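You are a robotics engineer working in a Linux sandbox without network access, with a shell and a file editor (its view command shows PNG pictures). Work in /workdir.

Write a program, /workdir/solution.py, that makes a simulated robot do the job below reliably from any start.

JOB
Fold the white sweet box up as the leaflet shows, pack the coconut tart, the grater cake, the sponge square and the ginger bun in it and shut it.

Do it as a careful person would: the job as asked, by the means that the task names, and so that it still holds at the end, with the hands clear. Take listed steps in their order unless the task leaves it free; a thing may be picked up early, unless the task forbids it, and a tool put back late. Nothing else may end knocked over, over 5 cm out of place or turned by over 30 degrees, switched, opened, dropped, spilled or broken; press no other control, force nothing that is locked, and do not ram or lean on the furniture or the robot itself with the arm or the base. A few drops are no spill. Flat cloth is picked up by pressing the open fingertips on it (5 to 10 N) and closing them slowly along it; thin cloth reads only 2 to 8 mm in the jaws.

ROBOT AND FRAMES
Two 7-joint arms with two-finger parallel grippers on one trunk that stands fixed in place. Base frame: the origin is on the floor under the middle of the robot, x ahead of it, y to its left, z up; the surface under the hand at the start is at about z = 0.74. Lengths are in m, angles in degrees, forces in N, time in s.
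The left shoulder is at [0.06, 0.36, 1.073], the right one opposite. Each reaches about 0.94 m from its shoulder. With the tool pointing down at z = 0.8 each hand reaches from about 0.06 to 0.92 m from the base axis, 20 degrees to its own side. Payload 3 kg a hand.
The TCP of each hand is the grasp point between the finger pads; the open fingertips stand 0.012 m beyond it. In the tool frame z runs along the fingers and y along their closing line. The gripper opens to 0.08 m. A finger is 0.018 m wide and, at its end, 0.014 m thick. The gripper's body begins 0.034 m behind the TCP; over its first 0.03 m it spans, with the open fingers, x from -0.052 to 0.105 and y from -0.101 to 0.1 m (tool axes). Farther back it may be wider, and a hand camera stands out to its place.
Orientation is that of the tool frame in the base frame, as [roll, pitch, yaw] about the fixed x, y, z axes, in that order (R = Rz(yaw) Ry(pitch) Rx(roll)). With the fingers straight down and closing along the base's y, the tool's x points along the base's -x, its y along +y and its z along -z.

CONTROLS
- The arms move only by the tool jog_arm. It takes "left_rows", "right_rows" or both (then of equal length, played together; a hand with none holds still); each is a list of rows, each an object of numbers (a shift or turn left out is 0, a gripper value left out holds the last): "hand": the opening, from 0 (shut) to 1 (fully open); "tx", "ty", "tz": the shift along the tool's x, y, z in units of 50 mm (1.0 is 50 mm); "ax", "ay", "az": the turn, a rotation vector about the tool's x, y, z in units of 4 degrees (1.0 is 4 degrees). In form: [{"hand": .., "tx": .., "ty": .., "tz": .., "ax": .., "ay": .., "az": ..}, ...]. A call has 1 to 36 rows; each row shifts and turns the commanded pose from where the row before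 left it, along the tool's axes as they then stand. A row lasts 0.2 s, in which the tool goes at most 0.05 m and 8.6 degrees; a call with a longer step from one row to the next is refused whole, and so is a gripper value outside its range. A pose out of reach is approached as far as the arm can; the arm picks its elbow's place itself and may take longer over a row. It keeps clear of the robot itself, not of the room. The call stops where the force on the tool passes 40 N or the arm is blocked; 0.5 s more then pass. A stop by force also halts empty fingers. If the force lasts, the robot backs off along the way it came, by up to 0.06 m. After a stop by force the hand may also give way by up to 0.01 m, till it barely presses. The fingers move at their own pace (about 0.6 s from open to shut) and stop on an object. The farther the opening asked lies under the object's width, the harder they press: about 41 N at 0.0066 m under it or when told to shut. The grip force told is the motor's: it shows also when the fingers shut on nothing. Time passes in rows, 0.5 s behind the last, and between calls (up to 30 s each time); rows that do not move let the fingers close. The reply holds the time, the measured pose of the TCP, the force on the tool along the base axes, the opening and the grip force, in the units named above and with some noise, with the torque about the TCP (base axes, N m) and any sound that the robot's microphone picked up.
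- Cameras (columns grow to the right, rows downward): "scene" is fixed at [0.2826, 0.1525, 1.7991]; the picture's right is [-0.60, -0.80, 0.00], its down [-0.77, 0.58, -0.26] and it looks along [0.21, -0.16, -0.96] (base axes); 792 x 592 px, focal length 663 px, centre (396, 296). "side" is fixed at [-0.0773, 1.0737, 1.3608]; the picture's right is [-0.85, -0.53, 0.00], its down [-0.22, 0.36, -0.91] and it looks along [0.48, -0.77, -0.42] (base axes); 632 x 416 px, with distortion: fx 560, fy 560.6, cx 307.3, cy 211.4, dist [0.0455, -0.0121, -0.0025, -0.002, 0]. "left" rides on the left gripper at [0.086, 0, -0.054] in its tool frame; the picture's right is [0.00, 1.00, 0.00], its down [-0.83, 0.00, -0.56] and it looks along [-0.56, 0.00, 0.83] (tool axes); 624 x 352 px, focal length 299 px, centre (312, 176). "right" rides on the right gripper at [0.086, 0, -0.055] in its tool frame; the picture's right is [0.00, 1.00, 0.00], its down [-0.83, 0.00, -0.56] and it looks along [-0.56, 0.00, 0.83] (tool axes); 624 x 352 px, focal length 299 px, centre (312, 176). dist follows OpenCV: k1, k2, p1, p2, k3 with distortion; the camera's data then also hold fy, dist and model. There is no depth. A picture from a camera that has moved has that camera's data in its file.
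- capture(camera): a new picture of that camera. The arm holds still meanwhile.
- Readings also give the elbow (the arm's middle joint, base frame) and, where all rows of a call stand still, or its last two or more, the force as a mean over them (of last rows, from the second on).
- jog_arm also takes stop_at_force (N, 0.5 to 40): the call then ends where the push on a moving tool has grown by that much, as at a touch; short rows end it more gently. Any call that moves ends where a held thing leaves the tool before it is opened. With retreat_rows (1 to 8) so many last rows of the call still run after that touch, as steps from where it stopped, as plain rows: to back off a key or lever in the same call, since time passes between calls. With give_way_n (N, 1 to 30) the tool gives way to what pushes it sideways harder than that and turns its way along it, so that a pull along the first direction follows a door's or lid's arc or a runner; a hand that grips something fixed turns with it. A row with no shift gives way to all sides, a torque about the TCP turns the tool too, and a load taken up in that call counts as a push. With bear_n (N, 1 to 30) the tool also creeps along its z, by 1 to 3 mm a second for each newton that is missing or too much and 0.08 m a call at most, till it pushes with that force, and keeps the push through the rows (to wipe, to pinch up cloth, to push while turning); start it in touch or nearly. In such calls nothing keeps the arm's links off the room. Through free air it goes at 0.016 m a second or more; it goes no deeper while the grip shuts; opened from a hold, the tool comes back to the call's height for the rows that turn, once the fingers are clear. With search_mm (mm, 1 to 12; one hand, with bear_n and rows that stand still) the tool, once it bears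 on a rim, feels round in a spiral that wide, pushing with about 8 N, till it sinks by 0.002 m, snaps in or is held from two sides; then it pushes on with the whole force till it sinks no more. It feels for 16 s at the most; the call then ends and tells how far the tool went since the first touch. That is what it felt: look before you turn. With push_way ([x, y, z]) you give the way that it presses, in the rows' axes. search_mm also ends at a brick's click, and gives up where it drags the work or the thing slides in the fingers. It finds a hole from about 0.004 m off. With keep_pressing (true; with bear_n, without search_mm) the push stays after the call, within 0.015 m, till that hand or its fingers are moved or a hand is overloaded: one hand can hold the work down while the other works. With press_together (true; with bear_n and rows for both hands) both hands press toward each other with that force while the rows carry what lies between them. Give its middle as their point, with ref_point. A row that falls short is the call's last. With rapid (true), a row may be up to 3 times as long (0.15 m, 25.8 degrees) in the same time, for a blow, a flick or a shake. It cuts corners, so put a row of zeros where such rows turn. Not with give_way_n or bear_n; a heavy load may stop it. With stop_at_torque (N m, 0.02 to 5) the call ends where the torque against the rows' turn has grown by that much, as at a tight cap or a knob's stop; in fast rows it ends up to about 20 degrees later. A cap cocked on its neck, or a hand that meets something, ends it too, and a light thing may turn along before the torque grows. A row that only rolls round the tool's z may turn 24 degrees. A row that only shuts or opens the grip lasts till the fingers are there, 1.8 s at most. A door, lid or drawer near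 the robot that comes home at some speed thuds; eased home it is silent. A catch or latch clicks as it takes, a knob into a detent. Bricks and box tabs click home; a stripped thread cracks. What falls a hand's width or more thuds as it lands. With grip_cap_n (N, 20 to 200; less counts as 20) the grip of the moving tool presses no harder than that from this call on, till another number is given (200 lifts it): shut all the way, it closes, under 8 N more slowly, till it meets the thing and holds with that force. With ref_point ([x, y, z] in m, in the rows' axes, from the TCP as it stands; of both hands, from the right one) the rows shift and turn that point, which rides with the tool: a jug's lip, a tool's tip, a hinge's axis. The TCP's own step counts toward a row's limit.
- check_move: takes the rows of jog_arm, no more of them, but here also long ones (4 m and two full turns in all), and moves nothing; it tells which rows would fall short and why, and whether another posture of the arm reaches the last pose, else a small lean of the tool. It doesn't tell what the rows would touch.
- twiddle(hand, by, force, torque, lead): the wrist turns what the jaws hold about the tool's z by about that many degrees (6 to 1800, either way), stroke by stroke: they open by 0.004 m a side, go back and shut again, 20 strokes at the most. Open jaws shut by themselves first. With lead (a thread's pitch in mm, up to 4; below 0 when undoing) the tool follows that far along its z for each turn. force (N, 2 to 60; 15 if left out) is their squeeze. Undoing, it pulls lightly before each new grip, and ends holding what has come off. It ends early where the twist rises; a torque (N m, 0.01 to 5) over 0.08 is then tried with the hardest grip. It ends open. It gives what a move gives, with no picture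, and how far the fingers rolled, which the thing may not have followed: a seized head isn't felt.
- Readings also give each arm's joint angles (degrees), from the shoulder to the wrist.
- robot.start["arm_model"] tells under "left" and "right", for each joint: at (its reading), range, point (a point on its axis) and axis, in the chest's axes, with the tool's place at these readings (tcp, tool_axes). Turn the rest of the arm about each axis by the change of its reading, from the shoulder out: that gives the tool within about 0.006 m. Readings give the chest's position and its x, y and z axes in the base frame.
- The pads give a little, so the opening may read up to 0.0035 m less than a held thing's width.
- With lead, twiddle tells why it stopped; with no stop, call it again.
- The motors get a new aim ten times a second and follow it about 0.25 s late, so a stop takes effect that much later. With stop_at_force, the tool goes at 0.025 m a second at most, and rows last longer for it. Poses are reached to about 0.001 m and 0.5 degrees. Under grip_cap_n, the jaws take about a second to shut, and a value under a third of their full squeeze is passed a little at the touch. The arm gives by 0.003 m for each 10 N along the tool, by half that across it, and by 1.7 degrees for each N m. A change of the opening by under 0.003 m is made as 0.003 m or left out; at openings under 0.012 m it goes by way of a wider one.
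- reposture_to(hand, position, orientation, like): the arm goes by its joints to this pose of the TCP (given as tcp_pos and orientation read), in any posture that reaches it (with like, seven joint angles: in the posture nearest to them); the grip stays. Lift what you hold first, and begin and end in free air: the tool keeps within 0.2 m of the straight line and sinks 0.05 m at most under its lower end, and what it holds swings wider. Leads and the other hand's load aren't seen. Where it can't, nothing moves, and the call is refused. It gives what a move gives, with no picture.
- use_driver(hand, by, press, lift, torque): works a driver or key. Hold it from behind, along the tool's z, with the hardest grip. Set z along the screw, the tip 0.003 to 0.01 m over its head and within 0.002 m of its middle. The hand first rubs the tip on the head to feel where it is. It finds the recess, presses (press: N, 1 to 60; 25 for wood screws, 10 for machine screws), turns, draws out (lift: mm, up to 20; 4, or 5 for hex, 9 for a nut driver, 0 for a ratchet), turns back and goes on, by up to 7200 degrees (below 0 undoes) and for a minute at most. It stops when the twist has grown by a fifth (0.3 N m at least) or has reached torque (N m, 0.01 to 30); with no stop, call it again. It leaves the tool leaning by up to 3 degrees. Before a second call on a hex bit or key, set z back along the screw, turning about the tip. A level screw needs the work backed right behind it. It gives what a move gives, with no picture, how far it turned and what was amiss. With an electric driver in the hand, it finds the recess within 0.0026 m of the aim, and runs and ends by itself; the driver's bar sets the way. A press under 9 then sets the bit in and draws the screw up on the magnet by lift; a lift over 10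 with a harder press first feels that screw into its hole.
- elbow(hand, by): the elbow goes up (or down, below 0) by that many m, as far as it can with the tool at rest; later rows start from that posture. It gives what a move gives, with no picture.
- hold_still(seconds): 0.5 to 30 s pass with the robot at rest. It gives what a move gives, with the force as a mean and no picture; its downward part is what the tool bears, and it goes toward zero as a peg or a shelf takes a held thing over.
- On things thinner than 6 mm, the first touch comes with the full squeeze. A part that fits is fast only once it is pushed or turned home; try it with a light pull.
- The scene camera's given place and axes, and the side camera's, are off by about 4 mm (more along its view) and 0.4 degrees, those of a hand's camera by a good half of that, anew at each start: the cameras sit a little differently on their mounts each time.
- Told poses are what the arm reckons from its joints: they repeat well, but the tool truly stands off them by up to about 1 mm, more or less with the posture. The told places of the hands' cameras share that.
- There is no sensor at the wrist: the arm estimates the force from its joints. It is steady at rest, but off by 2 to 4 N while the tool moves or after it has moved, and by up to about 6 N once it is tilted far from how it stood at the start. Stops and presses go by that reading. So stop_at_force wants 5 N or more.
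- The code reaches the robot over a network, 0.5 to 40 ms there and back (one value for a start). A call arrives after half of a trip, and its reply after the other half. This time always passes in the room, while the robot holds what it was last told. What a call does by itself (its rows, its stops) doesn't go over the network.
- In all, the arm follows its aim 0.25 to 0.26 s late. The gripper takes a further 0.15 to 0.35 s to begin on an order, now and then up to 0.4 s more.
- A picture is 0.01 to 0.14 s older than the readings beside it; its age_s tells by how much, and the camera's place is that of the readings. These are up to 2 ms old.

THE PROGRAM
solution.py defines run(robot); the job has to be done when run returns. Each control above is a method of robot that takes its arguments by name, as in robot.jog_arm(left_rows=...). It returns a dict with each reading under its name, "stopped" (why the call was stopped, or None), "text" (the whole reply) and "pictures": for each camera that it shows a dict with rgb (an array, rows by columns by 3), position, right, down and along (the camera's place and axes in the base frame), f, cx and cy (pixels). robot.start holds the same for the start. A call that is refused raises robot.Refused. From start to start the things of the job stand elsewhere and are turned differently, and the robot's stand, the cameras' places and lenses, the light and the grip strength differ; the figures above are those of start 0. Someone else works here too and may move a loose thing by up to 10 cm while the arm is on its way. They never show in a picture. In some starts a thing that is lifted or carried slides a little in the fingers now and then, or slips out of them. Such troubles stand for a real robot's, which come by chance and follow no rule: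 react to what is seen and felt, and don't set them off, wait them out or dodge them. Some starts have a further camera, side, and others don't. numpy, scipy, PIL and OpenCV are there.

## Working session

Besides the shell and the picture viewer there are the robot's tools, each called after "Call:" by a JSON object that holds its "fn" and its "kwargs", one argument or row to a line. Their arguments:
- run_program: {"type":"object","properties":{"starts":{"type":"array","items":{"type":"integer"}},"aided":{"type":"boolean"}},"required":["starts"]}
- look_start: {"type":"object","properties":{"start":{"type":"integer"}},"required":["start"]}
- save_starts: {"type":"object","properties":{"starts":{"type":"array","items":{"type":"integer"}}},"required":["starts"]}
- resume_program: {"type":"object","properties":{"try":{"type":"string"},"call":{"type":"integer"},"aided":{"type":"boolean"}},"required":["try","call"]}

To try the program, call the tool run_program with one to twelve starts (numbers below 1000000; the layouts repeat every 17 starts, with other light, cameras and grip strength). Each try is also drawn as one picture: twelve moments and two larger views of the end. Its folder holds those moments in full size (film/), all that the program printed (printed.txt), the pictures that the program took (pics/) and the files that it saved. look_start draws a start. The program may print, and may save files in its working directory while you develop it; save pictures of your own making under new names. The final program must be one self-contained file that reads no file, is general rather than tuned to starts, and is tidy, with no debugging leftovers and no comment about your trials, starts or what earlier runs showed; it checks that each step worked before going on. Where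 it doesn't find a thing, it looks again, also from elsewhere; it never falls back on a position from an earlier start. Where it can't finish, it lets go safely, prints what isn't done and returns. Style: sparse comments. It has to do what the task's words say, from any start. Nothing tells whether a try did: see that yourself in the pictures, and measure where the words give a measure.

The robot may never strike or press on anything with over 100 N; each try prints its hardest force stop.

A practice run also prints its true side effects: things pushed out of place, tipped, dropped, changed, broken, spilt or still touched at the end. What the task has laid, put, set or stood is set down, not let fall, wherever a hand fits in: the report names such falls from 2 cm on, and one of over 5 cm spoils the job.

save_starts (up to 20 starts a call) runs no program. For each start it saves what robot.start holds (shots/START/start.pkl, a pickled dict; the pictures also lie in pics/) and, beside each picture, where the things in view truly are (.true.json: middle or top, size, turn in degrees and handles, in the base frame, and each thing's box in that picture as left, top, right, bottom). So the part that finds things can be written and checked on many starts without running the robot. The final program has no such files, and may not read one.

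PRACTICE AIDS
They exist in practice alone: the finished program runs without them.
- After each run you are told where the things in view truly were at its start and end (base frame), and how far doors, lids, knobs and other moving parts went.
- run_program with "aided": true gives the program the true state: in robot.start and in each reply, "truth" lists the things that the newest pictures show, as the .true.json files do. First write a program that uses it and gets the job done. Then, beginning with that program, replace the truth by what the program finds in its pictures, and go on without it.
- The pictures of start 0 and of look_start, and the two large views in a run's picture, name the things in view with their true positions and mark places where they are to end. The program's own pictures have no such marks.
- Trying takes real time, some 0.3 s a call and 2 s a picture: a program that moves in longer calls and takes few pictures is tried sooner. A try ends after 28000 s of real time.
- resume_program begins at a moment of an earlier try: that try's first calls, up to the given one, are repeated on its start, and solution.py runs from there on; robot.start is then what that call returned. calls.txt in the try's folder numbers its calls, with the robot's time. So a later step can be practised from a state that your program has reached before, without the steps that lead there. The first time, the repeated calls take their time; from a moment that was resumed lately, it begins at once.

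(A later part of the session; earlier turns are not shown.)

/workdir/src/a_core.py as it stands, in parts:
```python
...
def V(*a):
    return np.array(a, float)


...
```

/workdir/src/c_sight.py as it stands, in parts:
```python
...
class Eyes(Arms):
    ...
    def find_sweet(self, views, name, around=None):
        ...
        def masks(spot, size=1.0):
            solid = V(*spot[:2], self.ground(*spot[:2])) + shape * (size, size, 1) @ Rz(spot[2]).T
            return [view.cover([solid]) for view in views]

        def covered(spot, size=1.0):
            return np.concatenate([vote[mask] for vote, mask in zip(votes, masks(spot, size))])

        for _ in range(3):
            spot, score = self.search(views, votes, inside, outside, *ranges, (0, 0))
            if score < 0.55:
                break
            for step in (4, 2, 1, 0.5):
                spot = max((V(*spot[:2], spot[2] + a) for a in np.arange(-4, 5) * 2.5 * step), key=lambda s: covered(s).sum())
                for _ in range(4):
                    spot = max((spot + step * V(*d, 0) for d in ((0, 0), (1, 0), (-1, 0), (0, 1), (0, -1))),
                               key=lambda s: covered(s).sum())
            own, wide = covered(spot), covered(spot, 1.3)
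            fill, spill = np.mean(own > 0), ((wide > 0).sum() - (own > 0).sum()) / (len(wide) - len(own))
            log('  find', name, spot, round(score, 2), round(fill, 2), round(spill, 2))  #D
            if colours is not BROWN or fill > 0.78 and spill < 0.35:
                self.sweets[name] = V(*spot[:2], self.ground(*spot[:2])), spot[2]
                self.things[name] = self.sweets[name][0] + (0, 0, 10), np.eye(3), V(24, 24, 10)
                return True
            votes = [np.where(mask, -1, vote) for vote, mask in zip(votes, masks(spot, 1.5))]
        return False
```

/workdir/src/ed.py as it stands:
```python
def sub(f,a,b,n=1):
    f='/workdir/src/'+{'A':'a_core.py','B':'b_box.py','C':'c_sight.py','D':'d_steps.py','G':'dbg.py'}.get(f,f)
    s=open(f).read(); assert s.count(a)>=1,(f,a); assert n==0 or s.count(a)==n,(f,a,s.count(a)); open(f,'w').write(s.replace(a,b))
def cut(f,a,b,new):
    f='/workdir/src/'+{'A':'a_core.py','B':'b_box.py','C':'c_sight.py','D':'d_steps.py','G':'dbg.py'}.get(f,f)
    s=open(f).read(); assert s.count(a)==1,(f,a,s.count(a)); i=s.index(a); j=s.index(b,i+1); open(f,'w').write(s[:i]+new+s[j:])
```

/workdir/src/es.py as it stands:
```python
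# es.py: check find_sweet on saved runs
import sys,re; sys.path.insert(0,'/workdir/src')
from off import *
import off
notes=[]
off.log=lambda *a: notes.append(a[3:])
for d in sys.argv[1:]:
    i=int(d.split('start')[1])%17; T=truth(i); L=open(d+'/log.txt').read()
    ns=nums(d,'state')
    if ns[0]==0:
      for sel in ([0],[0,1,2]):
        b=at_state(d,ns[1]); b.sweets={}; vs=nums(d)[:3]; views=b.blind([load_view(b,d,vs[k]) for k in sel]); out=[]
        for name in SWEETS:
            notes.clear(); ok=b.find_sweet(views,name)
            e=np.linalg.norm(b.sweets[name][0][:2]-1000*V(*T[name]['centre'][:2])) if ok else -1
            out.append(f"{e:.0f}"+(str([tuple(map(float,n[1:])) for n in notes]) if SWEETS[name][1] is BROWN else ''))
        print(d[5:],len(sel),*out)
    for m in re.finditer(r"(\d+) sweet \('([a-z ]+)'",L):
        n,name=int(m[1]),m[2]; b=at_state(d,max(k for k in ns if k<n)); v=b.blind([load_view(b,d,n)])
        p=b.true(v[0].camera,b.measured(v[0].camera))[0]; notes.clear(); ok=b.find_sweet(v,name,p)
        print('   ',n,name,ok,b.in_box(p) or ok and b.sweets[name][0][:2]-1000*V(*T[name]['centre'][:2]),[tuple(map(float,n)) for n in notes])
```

```bash
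cd /workdir; PYTHONPATH=src python - <<'EOF'
from ed import *
sub('C',"""            own, wide = covered(spot), covered(spot, 1.3)
            fill, spill = np.mean(own > 0), ((wide > 0).sum() - (own > 0).sum()) / (len(wide) - len(own))
""","""            own, wide = tally(spot, 1.0), tally(spot, 1.3)
            fill, spill = own[0] / (own.sum() + 1), (wide - own)[0] / ((wide - own).sum() + 1)
""")
sub('C',"""        def covered(spot, size=1.0):
            return np.concatenate([vote[mask] for vote, mask in zip(votes, masks(spot, size))])
""","""        def tally(spot, size):
            covered = np.concatenate([vote[mask] for vote, mask in zip(votes, masks(spot, size))])
            return V((covered > 0).sum(), (covered < 0).sum())

        def lead(spot):
            return tally(spot, 1.0) @ (1, -1)
""")
sub('C',"""for a in np.arange(-4, 5) * 2.5 * step), key=lambda s: covered(s).sum())""","""for a in np.arange(-4, 5) * 2.5 * step), key=lead)""")
sub('C',"""(0, -1))),
                               key=lambda s: covered(s).sum())""","""(0, -1))), key=lead)""")
EOF
python src/es.py runs/100_* runs/093_start7 runs/088_start3 runs/092_start{0,1,2} 2>&1 | grep -E "^[0-9]|ginger" | cut -c1-200
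```

```text
100_start0 1 0[(1.0, 0.7), (0.98, 0.02)] 1 1 1[(0.95, 0.0)]
100_start0 3 0[(1.0, 0.72), (0.97, 0.01)] 2 1 0[(0.93, 0.0)]
100_start1 1 1[(1.0, 0.8), (1.0, 0.08)] 1 1 2[(0.95, 0.0)]
100_start1 3 2[(0.99, 0.06)] 2 1 3[(0.67, 0.02), (0.91, 0.02)]
100_start10 1 1[(1.0, 0.66), (0.99, 0.03)] 1 1 1[(0.96, 0.0)]
100_start10 3 1[(0.97, 0.05)] 1 3 0[(0.64, 0.02), (0.93, 0.02)]
100_start2 1 1[(1.0, 0.63), (0.99, 0.02)] 2 5 3[(0.91, 0.04)]
100_start2 3 1[(1.0, 0.72), (0.98, 0.08)] 3 3 3[(0.89, 0.1)]
    536 ginger bun True [0.6 1.3] [(1.0, 0.98, 0.02)]
100_start4 1 2[(0.97, 0.02)] 1 4 2[(0.59, 0.0), (0.85, 0.03)]
100_start4 3 2[(0.97, 0.05)] 1 3 3[(0.61, 0.01), (0.86, 0.05)]
    533 ginger bun True [0.5 0.3] [(1.0, 0.95, 0.02)]
    563 ginger bun True True [(1.0, 0.94, 0.0)]
100_start8 1 0[(0.98, 0.03)] 0 1 2[(0.67, 0.0), (0.97, 0.01)]
100_start8 3 0[(0.98, 0.06)] 0 3 2[(0.68, 0.05), (0.94, 0.04)]
093_start7 1 1[(0.98, 0.02)] 1 0 0[(0.63, 0.0), (0.95, 0.0)]
093_start7 3 0[(0.99, 0.07)] 2 1 1[(0.67, 0.03), (0.94, 0.03)]
    543 ginger bun True [ 1.1 -0.5] [(1.0, 0.96, 0.04)]
    572 ginger bun True True [(1.0, 0.94, 0.0)]
088_start3 1 1[(1.0, 0.64), (0.98, 0.03)] 0 3 3[(0.92, 0.0)]
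088_start3 3 0[(0.95, 0.09)] 2 3 2[(0.6, 0.03), (0.92, 0.01)]
092_start0 1 2[(1.0, 0.77), (0.99, 0.02)] 2 1 1[(0.95, 0.01)]
092_start0 3 2[(1.0, 0.65), (0.96, 0.01)] 1 1 0[(0.93, 0.01)]
092_start1 1 0[(1.0, 0.7), (1.0, 0.06)] 2 1 2[(0.94, 0.0)]
092_start1 3 0[(0.99, 0.06)] 1 0 1[(0.66, 0.01), (0.92, 0.02)]
092_start2 1 3[(0.99, 0.02)] 2 4 5[(0.61, 0.0), (0.91, 0.06)]
092_start2 3 2[(0.98, 0.06)] 4 6 3[(0.65, 0.03), (0.9, 0.07)]
```

```bash
cd /workdir; ls; cat mk.sh res.sh lg.sh sum.sh; wc -l src/*.py
```

```text
dev
lg.sh
mk.sh
pics
res.sh
runs
shots
solution.py
src
src_v1
start0
sum.sh
x.sh
#!/bin/sh
cd /workdir/src; if [ "$1" = final ]; then cat a_core.py b_box.py c_sight.py d_steps.py e_run.py; else cat a_core.py b_box.py c_sight.py d_steps.py dbg.py $1.py; fi > ../solution.py
#!/bin/sh
# res.sh rundir n [tries]: build a test program that goes on from state<n>.pkl
cd /workdir; ./mk.sh t_all
python - "$@" <<'PY'
import sys,base64
d,n=sys.argv[1:3]; t=sys.argv[3] if len(sys.argv)>3 else 1
open('/workdir/solution.py','a').write(f"\nTRIES={t}\nRESUME=({n},{base64.b64encode(open(f'{d}/state{n}.pkl','rb').read())!r})\n")
PY
#!/bin/sh
cd /workdir; d=$(ls -d runs/* | tail -1); echo $d; sed -E "${2:+s/($2)\??=[0-9-]+ //g}" $d/log.txt | cut -c1-${1:-220}; grep -A12 Traceback $d/printed.txt | tail -12; date +%T
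#!/bin/sh
# sum.sh NNN: short account of a run's starts
cd /workdir; for d in runs/$1_*; do echo "## $d: $(grep -c . $d/log.txt) lines; $(tail -1 $d/log.txt | cut -c1-60)"; grep -E "TROUBLE|FAILED|REFUSED|CHEAT|nudge |carry |STOP [^N]" $d/log.txt | grep -v "left the tool" | cut -c1-${2:-170}; grep -A30 Traceback $d/printed.txt | tail -4; done; date +%T
   452 src/a_core.py
    83 src/b_box.py
   395 src/c_sight.py
    38 src/cal.py
    46 src/cal2.py
    51 src/chain.py
   982 src/d_steps.py
    79 src/dbg.py
     4 src/e_run.py
     6 src/ed.py
    21 src/es.py
    49 src/off.py
    15 src/plan_pic.py
    37 src/sim.py
    10 src/sv.py
    15 src/t_all.py
     9 src/t_survey.py
    24 src/t_x.py
    14 src/vl.py
    16 src/vs.py
  2346 total
```

```bash
cd /workdir; cat src/a_core.py
```

```text
"""Fold the sweet box, pack the four sweets and shut it.

Lengths are in mm, angles in degrees. Poses are (point, axes) pairs in the work frame: its origin is
on the table under the middle of the box's base, u runs across the blank, v toward the lid.
"""
from contextlib import suppress

import cv2
import numpy as np
from scipy.linalg import block_diag, cholesky
from scipy.spatial.transform import Rotation

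HANDS = ('left', 'right')
CAMERAS = ('scene', *HANDS)
OTHER = {'left': 'right', 'right': 'left'}


class Trouble(Exception):
    """A step did not go as planned."""


def V(*a):
    return np.array(a, float)


def sind(a):
    return np.sin(np.radians(a))


def cosd(a):
    return np.cos(np.radians(a))


def spin(axis, a):
    """The turn about a unit axis, by one angle or by each of many."""
    K, a = np.cross(np.eye(3), axis), np.asarray(a, float)[..., None, None]
    return np.eye(3) + sind(a) * K + (1 - cosd(a)) * (K @ K)


def Rx(a):
    return spin((1, 0, 0), a)


def Ry(a):
    return spin((0, 1, 0), a)


def Rz(a):
    return spin((0, 0, 1), a)


def span(a, b, step):
    """Even steps from a to b, without a."""
    return np.linspace(a, b, int(np.ceil(abs(b - a) / step)) + 1)[1:]


def tool(yaw, lean=0.0, roll=0.0):
    """Fingers down, closing along yaw + 90; the hand leans toward yaw, then rolls about the fingers."""
    return Rz(yaw) @ Ry(lean) @ np.diag([-1.0, 1.0, -1.0]) @ Rz(roll)


def at(point, offset, R):
    """The pose that puts the tool's point `offset` on `point`."""
    return V(*point) - R @ V(*offset), R


def moved(pose, du=0.0, dv=0.0, dz=0.0):
    return pose[0] + V(du, dv, dz), pose[1]


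def about(pose, point, R):
    return V(*point) + R @ (pose[0] - V(*point)), R @ pose[1]


def between(a, b, n):
    turn = Rotation.from_matrix(a[1].T @ b[1]).as_rotvec()
    return [(a[0] + (b[0] - a[0]) * t, a[1] @ Rotation.from_rotvec(turn * t).as_matrix())
            for t in np.arange(1, n + 1) / n]


def pieces(a, b, step, turn):
    angle = np.degrees(Rotation.from_matrix(a[1].T @ b[1]).magnitude())
    return max(1, int(np.ceil(max(np.linalg.norm(b[0] - a[0]) / step, angle / turn) - 1e-6)))


# ---------------------------------------------------------------- arm model (the left arm mirrors the right)

LINKS = [(0, 0, 0), (0, 0, -90), (0, 316, 90), (82.5, 0, 90), (-82.5, 384, -90), (0, 0, 90), (88, 0, 90)]
SIGN = V(1, 1, 1, -1, 1, -1, 1)
ZERO = V(0, 0, 0, 0, 0, 180, 45)
LOW = V(-164, -99, -164, 6, -164, -33, -209)
HIGH = V(164, 99, 164, 174, 164, 179, 119)
SHOULDER = V(60, -360, 1073)
MIRROR = {'left': V(1, -1, 1), 'right': V(1, 1, 1)}
FLANGE = np.block([[Rz(135), V(0, 0, 207)[:, None]], [V(0, 0, 0, 1)]])
PARK = V(-35, -5, 0, 125, 0, 55, -35)
CAPSULES = [(1, (0, 0, -70), (0, 0, 70), 62), (1, (0, 0, 0), (0, -190, 0), 60), (2, (0, 0, -120), (0, 0, -70), 58),
            (2, (0, 0, -70), (82, 55, 0), 56), (3, (0, 0, -58), (0, 0, 58), 56), (3, (0, 0, 55), (-82, 75, 0), 56),
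            (4, (0, 0, -300), (0, 0, -220), 57), (4, (0, 15, -215), (0, 55, -150), 50),
            (4, (0, 70, -150), (0, 90, -20), 34), (4, (0, 45, 0), (0, 82, 0), 50), (5, (0, 0, -10), (0, 0, 15), 50),
            (5, (20, 0, 10), (88, 0, 5), 48), (5, (88, -25, 0), (88, 45, 0), 47), (6, (0, 0, 50), (0, 0, 75), 46),
            (6, (30, 30, 82), (58, 58, 82), 27), (7, (0, -75, -95), (0, 75, -95), 32),
            (7, (0, -78, -58), (0, 78, -58), 26), (7, (88, 0, -55), (30, 0, -88), 20),
            (7, (-38, 0, -58), (-38, 0, -75), 22), (7, (0, -40, -3), (0, 40, -3), 15)]
BALLS = np.array([(link, *(V(*a) + (V(*b) - a) * t), 1, r) for link, a, b, r in CAPSULES
                  for t in np.linspace(0, 1, int(np.linalg.norm(V(*b) - a) / (0.8 * r)) + 2)])
BALL_LINK, BALL_R = BALLS[:, 0].astype(int), BALLS[:, 5]


def frames(q):
    t = np.radians(q * SIGN + ZERO)
    T = np.eye(4)
    T[:3, 3] = SHOULDER
    out = []
    for i, (a, d, twist) in enumerate(LINKS):
        c, s, ca, sa = np.cos(t[..., i]), np.sin(t[..., i]), cosd(twist), sind(twist)
        o = 0 * c
        A = np.stack([c, -s, o, o + a, s * ca, c * ca, o - sa, o - d * sa,
                      s * sa, c * sa, o + ca, o + d * ca, o, o, o, o + 1], -1)
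        T = T @ A.reshape(*c.shape, 4, 4)
        out.append(T)
    return np.stack(out + [T @ FLANGE], -3)


def mirrored(hand, pose):
    m = MIRROR[hand]
    return pose[0] * m, pose[1] * np.outer(m, m)


def tool_pose(hand, q):
    T = frames(q)[7]
    return mirrored(hand, (T[:3, 3], T[:3, :3]))


def screws(hand, q):
    """For each joint, the turn w and shift v for one degree: a point p of the hand goes by w x p + v."""
    F, m = frames(q)[:7], MIRROR[hand]
    w = np.radians(F[:, :3, 2] * SIGN[:, None] * m * m.prod())
    return np.hstack([w, np.cross(F[:, :3, 3] * m, w)])


def follow(hand, q, pose, rounds):
    """Least joint change from each posture in q to the pose, and how far each ends from it."""
    p, R = mirrored(hand, pose)
    for _ in range(rounds):
        F = frames(q)
        axes, tcp = F[:, :7, :3, 2] * SIGN[:, None], F[:, 7:, :3, 3]
        miss = np.hstack([(p - tcp[:, 0]) / 200,
                          Rotation.from_matrix(R @ F[:, 7, :3, :3].transpose(0, 2, 1)).as_rotvec()])
        J = np.concatenate([np.cross(axes, tcp - F[:, :7, :3, 3]) / 200, axes], 2)
        dq = (J @ np.linalg.solve(J.transpose(0, 2, 1) @ J + 1e-4 * np.eye(6), miss[..., None]))[..., 0]
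        dq *= np.minimum(1, 0.4 / (np.abs(dq).max(1, keepdims=True) + 1e-9))
        q = np.clip(q + np.degrees(dq), LOW, HIGH)
    return q, 200 * np.linalg.norm(miss, axis=1)


def balls(hand, q):
    F = frames(np.asarray(q, float))[..., BALL_LINK, :3, :]
    return np.einsum('...ij,...j->...i', F, BALLS[:, 1:5]) * MIRROR[hand]


def arm_gap(A, B):
    """Least distance between two arms, each given by its balls."""
    d = (A * A).sum(-1)[..., :, None] + (B * B).sum(-1)[..., None, :] - 2 * A @ np.swapaxes(B, -1, -2)
    return (np.sqrt(np.maximum(d, 0)) - BALL_R[:, None] - BALL_R).min((-1, -2))


def block_gap(P, blocks):
    """Distance from each point to the nearest of some blocks (centre, axes, half sizes)."""
    gap = np.full(P.shape[:-1], 1e3)
    for centre, axes, half in blocks:
        d = np.abs((P - centre) @ axes) - half
        gap = np.minimum(gap, np.linalg.norm(np.maximum(d, 0), axis=-1) + np.minimum(d.max(-1), 0))
    return gap


def solid_gap(P, blocks):
    """Least distance from an arm to some blocks and to the robot's columns."""
    foot = np.stack([P[..., 0] - SHOULDER[0], np.abs(P[..., 1]) + SHOULDER[1],
                     np.maximum(P[..., 2] - SHOULDER[2], 0)], -1)
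    column = np.where(BALL_LINK >= 4, np.linalg.norm(foot, axis=-1) - 145, 1e3)
    return (np.minimum(column, block_gap(P, blocks)) - BALL_R).min(-1)


class Plan:
    """One way for a hand to go through a list of poses; room is the least margin on the way."""

    def __init__(self, hand, key, poses, path, body, room, cost):
        self.hand, self.key, self.poses, self.path, self.body = hand, key, poses, path, body
        self.room, self.cost = room, cost


class Arms:
    """Moves the two arms in the work frame."""

    def __init__(self, robot):
        self.robot, self.last = robot, robot.start
        self.table, self.spot = 740.0, V(0, 0, 0)
        self.things, self.clicks = {}, 0
        self.barred = {h: [] for h in HANDS}
        self.fix = {camera: np.zeros(13) for camera in CAMERAS}
        self.aim = {h: self.measured(h) for h in HANDS}

    @property
    def origin(self):
        return V(*self.spot[:2], self.table)

    @property
    def axes(self):
        return Rz(self.spot[2])

    def blocks(self, but=()):
        """What stands on the table."""
        return [block for name, block in self.things.items() if name not in but]

    def measured(self, hand):
        axes = Rotation.from_euler('xyz', self.last[hand + '_orientation'], degrees=True).as_matrix()
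        return 1000 * V(*self.last[hand + '_tcp_pos']), axes

    def joints(self, hand):
        return V(*self.last[hand + '_joint angles'])

    def width(self, hand):
        return 1000 * self.last[hand + '_width']

    def force(self, hand):
        return self.axes.T @ V(*self.last[hand + '_ft_force'])

    def world(self, pose):
        return self.origin + self.axes @ pose[0], self.axes @ pose[1]

    def local(self, pose):
        return self.axes.T @ (pose[0] - self.origin), self.axes.T @ pose[1]

    def true(self, hand, pose, sign=1, q=None):
        """Where the tool truly is at a pose that the arm tells; with sign -1, the other way round."""
        w, v = np.split(sign * self.fix[hand][6:] @ screws(hand, self.joints(hand) if q is None else q), 2)
        return pose[0] + np.cross(w, pose[0]) + v, Rotation.from_rotvec(w).as_matrix() @ pose[1]

    def pose(self, hand):
        return self.local(self.true(hand, self.aim[hand]))

    def lag(self, hand):
        """How far the tool is pushed off its aim."""
        return self.axes.T @ (self.measured(hand)[0] - self.aim[hand][0])

    def call(self, name, **arguments):
        try:
            reply = getattr(self.robot, name)(**arguments)
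        except self.robot.Refused as refusal:
            raise Trouble(f'{name} was refused: {refusal}') from None
        self.last = {**self.last, **reply}
        self.clicks += sum(line.count('click') for line in reply['text'].splitlines() if line.startswith('heard'))
        return reply

    def wait(self, seconds):
        self.call('hold_still', seconds=seconds)

    def move(self, ways, step=40, turn=7, widths=None, **options):
        """Take each hand through its list of poses, in straight pieces."""
        ways = {h: [self.aim[h]] + [self.true(h, self.world(p), -1) for p in way] for h, way in ways.items()}
        path = []
        for i in range(1, max(map(len, ways.values()))):
            legs = [(way[min(i - 1, len(way) - 1)], way[min(i, len(way) - 1)]) for way in ways.values()]
            n = max(pieces(*leg, step, turn) for leg in legs)
            path += [dict(zip(ways, poses)) for poses in zip(*[between(*leg, n) for leg in legs])]
        for _ in range(3):
            fault = None
            while path and not fault:
                fault = self.jog(path[:36], widths or {}, options)
                path = path if fault else path[36:]
            if not fault or 'left the tool' not in fault:
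                break
            path = self.remainder(path)
        if fault and 'stop_at_force' not in options:
            raise Trouble(fault)
        return fault

    def remainder(self, path):
        """What is left of a path from where the hands have stopped."""
        left = [sum(pieces(self.aim[h], pose, 0.1, 0.1) for h, pose in poses.items()) for poses in path[:36]]
        return path[min(int(np.argmin(left)) + 1, len(path) - 1):]

    def jog(self, path, widths, options):
        rows = {h + '_rows': [] for h in path[0]}
        for poses in path:
            for h, (p, R) in poses.items():
                p0, R0 = self.aim[h]
                row = np.r_[R0.T @ (p - p0) / 50, Rotation.from_matrix(R0.T @ R).as_rotvec(degrees=True) / 4]
                row = dict(zip(('tx', 'ty', 'tz', 'ax', 'ay', 'az'), map(float, row)))
                rows[h + '_rows'].append({**row, 'hand': float(widths[h]) / 80} if h in widths else row)
                self.aim[h] = p, R
        try:
            reply = self.call('jog_arm', **rows, **options)
            fault = reply['stopped'] or ('out of reach' in reply['text'] and 'a pose was out of reach')
        except Trouble as trouble:
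            fault = str(trouble)
        if fault:
            self.aim.update({h: self.measured(h) for h in path[0]})
        return fault

    def go(self, hand, *poses, width=None, **options):
        return self.move({hand: poses}, widths=None if width is None else {hand: width}, **options)

    def shift(self, hand, du=0.0, dv=0.0, dz=0.0, **options):
        return self.go(hand, moved(self.pose(hand), du, dv, dz), **options)

    def grip(self, hand, width, **options):
        return self.go(hand, self.pose(hand), width=width, **options)

    def plans(self, hand, variants, near=()):
        """All workable postures for each variant, a list of poses under some key; earlier ones are preferred."""
        found, blocks = [], self.blocks(but=('tray', 'lid', *near))
        for rank, (key, poses) in enumerate(variants.items()):
            way = [self.world(p) for p in poses]
            x, y, _ = way[0][0] * MIRROR[hand] - SHOULDER
            seeds = [(np.degrees(np.arctan2(y, x)) - 0.7 * swivel, 35, swivel, 100, 0, 50, roll)
                     for swivel in (-75, -50, -25, 0, 25, 50, 75) for roll in (-160, -45, 70)]
            q, miss = follow(hand, np.vstack([seeds, self.joints(hand)]), way[0], 22)
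            q = q[miss < 1]
            for posture in self.barred[hand]:
                q = q[np.abs(q - posture).max(1) > 15]
            q = q[np.unique(np.round(q / 8), axis=0, return_index=True)[1]]
            if not len(q):
                continue
            path, worst = [q], np.zeros(len(q))
            for a, b in zip(way, way[1:]):
                for pose in between(a, b, pieces(a, b, 70, 20)):
                    q, miss = follow(hand, q, pose, 4)
                    path.append(q)
                    worst = np.maximum(worst, miss)
            path = np.stack(path, 1)
            body = balls(hand, path)
            slack = np.minimum(np.minimum(path - LOW, HIGH - path).min(-1), path[..., 3] - 28)
            low = (body[..., 2] - BALL_R)[..., BALL_LINK < 7].min(-1) - self.table - 50
            room = np.minimum.reduce([4 * (slack - 2), low, 2 * solid_gap(body, blocks)]).min(1)
            change = np.abs(path[:, 0] - self.joints(hand)) @ V(1, 1, 1, 1, 1, 1, 0.4)
            cost = min(2, 12 / len(variants)) * rank + 0.03 * change + 0.04 * np.abs(path[:, 0, [2, 4]]).sum(1)
            found += [Plan(hand, key, poses, *f) for f, w in zip(zip(path, body, room, cost), worst) if w < 1]
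        return sorted((p for p in found if p.room > 0), key=lambda p: -self.merit(p.room, p.cost))

    @staticmethod
    def merit(room, cost):
        return min(room, 40) - cost

    def choose(self, variants, hands=HANDS, busy=False, near=()):
        """The best plan for a job of one hand; with busy, the other hand has to stay where it is."""
        found = []
        for hand in hands:
            there = balls(OTHER[hand], self.joints(OTHER[hand]) if busy else PARK)
            for plan in self.plans(hand, variants, near):
                plan.room = min(plan.room, arm_gap(plan.body, there).min() - 10)
                found += [plan] * int(plan.room > 0)
        if not found:
            raise Trouble('no posture reaches the work')
        return max(found, key=lambda p: self.merit(p.room, p.cost))

    def choose_pair(self, hand, own, *others, together=False):
        """The best plans for one hand that holds the work and for each job of the other hand meanwhile."""
        holds = self.plans(hand, own)
        jobs = [self.plans(OTHER[hand], variants) for variants in others if holds]
        best, top = None, -np.inf
        for hold in holds:
            if self.merit(hold.room, hold.cost) <= top:
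                break
            works = [self.partner(hold, plans, together) for plans in jobs]
            room = min([hold.room] + [room for room, _ in works])
            merit = self.merit(room, hold.cost + np.mean([work.cost for _, work in works])) if room > 0 else -np.inf
            if merit > top:
                best, top = (room, [hold] + [work for _, work in works]), merit
        if best is None:
            raise Trouble('no two postures reach the work together')
        for plan in best[1]:
            plan.room = best[0]
        return best[1]

    def partner(self, hold, plans, together):
        """Which of the plans goes best with the other hand's, and the room that they leave."""
        def moments(plan):
            return plan.body[np.linspace(0, len(plan.body) - 1, 5).round().astype(int)]

        best, top = (0, None), -np.inf
        for plan in plans:
            if self.merit(plan.room, plan.cost) <= top:
                break
            gap = arm_gap(moments(plan), moments(hold)) if together else arm_gap(plan.body, hold.body[-1])
            room = min(plan.room, gap.min() - 10)
            if room > 0 and self.merit(room, plan.cost) > top:
                best, top = (room, plan), self.merit(room, plan.cost)
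        return best

    def route(self, hand, goal):
        """Postures to pass on the way to goal, and the least clearance."""
        start, other = self.joints(hand), balls(OTHER[hand], self.joints(OTHER[hand]))
        t = np.linspace(0, 1, 13)[:, None]

        def offset(q, dy, dz):
            p, R = tool_pose(hand, q)
            return follow(hand, q[None], (p + V(0, -dy, dz) * MIRROR[hand], R), 8)[0][0]

        def clearance(way):
            P = balls(hand, np.vstack([a + (b - a) * t for a, b in zip(way, way[1:])]))
            gaps = arm_gap(P, other) - 10, solid_gap(P, self.blocks())
            return min(g.min() + max(0, 25 - min(g[0], g[-1])) for g in gaps)

        ways = [[], [offset((start + goal) / 2, 0, 100)], [offset(start, 0, 120), offset(goal, 0, 120)],
                [offset(start, 150, 30), offset(goal, 150, 30)], [PARK],
                [offset(start, 0, 150), PARK, offset(goal, 0, 150)], [offset(start, 150, 80), PARK, offset(goal, 150, 80)]]
        rated = [(way + [goal], clearance([start] + way + [goal])) for way in ways]
        return max(rated, key=lambda r: min(r[1], 20) - len(r[0]))

    def travel(self, hand, goal, pose=None):
        """Go through free air to a posture, and to the pose that goes with it."""
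        way, clearance = self.route(hand, goal)
        if clearance < 0:
            raise Trouble('no clear way for the arm')
        for q in way:
            start = self.joints(hand)
            n = int(np.abs((q - start) * V(1, 1, 1, 1, 1, 1, 0.3)).max() // 70) + 1
            for k in range(1, n + 1):
                like = start + (q - start) * k / n
                last = pose and q is goal and k == n
                p, R = self.true(hand, self.world(pose), -1, like) if last else tool_pose(hand, like)
                try:
                    reply = self.call('reposture_to', hand=hand, position=(p / 1000).tolist(), like=like.tolist(),
                                      orientation=Rotation.from_matrix(R).as_euler('xyz', degrees=True).tolist())
                finally:
                    self.aim[hand] = self.measured(hand)
                if reply['stopped']:
                    raise Trouble(reply['stopped'])
                self.aim[hand] = p, R

    def park(self, hand):
        if np.abs(self.joints(hand) - PARK).max() > 5:
            self.travel(hand, PARK)

    def park_both(self):
        for hand in sorted(HANDS, key=lambda hand: -self.route(hand, PARK)[1]):
            self.park(hand)

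    def start(self, plan, busy=False):
        """Bring the hand to the plan's first pose, with the other hand out of its way unless that is busy."""
        other = OTHER[plan.hand]
        if not busy and (arm_gap(plan.body, balls(other, self.joints(other))).min() < 60
                         or self.route(plan.hand, plan.path[0])[1] < 20):
            self.park(other)
        try:
            self.travel(plan.hand, plan.path[0], plan.poses[0])
        except Trouble:
            self.barred[plan.hand].append(plan.path[0])
            raise
        return plan.hand
```

```bash
cd /workdir; cat src/b_box.py
```

```text
# ---------------------------------------------------------------- the blank

def both(half):
    """An outline that is the same on either side of the v axis."""
    return half + [(-u, v) for u, v in half[::-1]]


WING = [(77, 142), (85, 144.5), (92, 149.5), (100, 157.5), (110, 172.5), (117.3, 187.5), (117.3, 276), (77, 291.5)]
TAB = [(28, -188), (29, -190.7), (59, -190.7), (60, -188)]
# name: (parent, a point of its crease, the way it runs from there, outline on the flat blank)
PANELS = {'base': (None, None, None, both([(81.5, -86.5), (81.5, 86.5)])),
          'front': ('base', (0, -86.5), -90, both([(82, -135.5), (82, -86.5)])),
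          'top': ('front', (0, -135.5), -90, both([(78, -141.5), (78, -135.5)])),
          'inner': ('top', (0, -141.5), -90, both(TAB + [(75, -188), (78, -141.5)])),
          'back': ('base', (0, 86.5), 90, both([(81, 86.5), (81, 135.5)])),
          'lid': ('back', (0, 135.5), 90, both([(77, 135.5), (77, 298)])),
          'flap': ('lid', (0, 298), 90, both([(72, 298), (60, 338)]))}
SIDES = {1: 'far', -1: 'near'}
ENDS = {1: 'back', -1: 'front'}
PANELS.update({
    f'{side} {part}': (parent, (s * point[0], point[1]), way, [(s * u, v) for u, v in outline])
    for s, side in SIDES.items() for part, parent, point, way, outline in (
        ('side', 'base', (81.5, 0), 90 - 90 * s, [(81.5, -83), (130, -83), (130, 84), (81.5, 84)]),
        ('back ear', side + ' side', (0, 84), 90, [(84, 84), (128, 84), (128, 120), (118, 140), (84, 140)]),
        ('front ear', side + ' side', (0, -83), -90, [(84, -142), (118, -142), (128, -122), (128, -83), (84, -83)]),
        ('wing', 'lid', (77, 0), 90 - 90 * s, WING))})
CREASES = list(PANELS)[1:]
LEAST = V(*[-25 if 'ear' in name.split() else 0 for name in CREASES])
LID = ('back', 'lid', 'flap', 'far wing', 'near wing')
SLABS = {name: np.array([(u, v, z) for z in (0, 3) for u, v in panel[3]], float) for name, panel in PANELS.items()}


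def folded(name, angles):
    """The transform that takes a panel from its place on the flat blank to its place at these crease angles."""
    parent, point, way, _ = PANELS[name]
    if parent is None:
        return np.eye(4)
    return folded(parent, angles) @ hinge(V(*point, 1.5), spin((sind(way), -cosd(way), 0), angles.get(name, 0)))


def hinge(point, R):
    T = np.zeros(R.shape[:-2] + (4, 4))
    T[..., :3, :3], T[..., :3, 3], T[..., 3, 3] = R, point - R @ point, 1
    return T


def riding(name, angles, pose):
    """Where a pose that is given on the flat blank ends up when it rides on a panel."""
    T = folded(name, angles)
    return T[:3, 3] + T[:3, :3] @ pose[0], T[:3, :3] @ pose[1]


def spot_on(name, angles, u, v, z):
    return riding(name, angles, (V(u, v, z), np.eye(3)))[0]


def corners(angles):
    """The corners of each panel in the work frame."""
    return {name: SLABS[name] @ T[:3, :3].T + T[:3, 3] for name in PANELS for T in [folded(name, angles)]}


def rim_points():
    """Points along the edges of both faces of each panel, with what tells the edge's outward side."""
    rows = []
    for k, (name, panel) in enumerate(PANELS.items()):
        outline = np.array(panel[3], float)
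        for a, b in zip(outline, np.roll(outline, -1, 0)):
            n = int(np.linalg.norm(b - a) / 7)
            for t in (np.arange(n) + 0.5) / max(n, 1):
                p = a + (b - a) * t
                rows += [(k, [(*p, z, 1), (*(p + (b - a) / n / 4), z, 1), (*p, 3 - z, 1), (*outline.mean(0), 1.5, 1)])
                         for z in (0, 3)]
    return np.array([k for k, _ in rows]), np.array([points for _, points in rows])


RIM_PANEL, RIM = rim_points()


def astride(u, v, way, roll):
    """On the flat blank: the jaws on the card's faces with their tips at (u, v), reaching in from `way`."""
    return at((u, v, 1.5), (0, 0, 12), tool(way, 90, roll))
```

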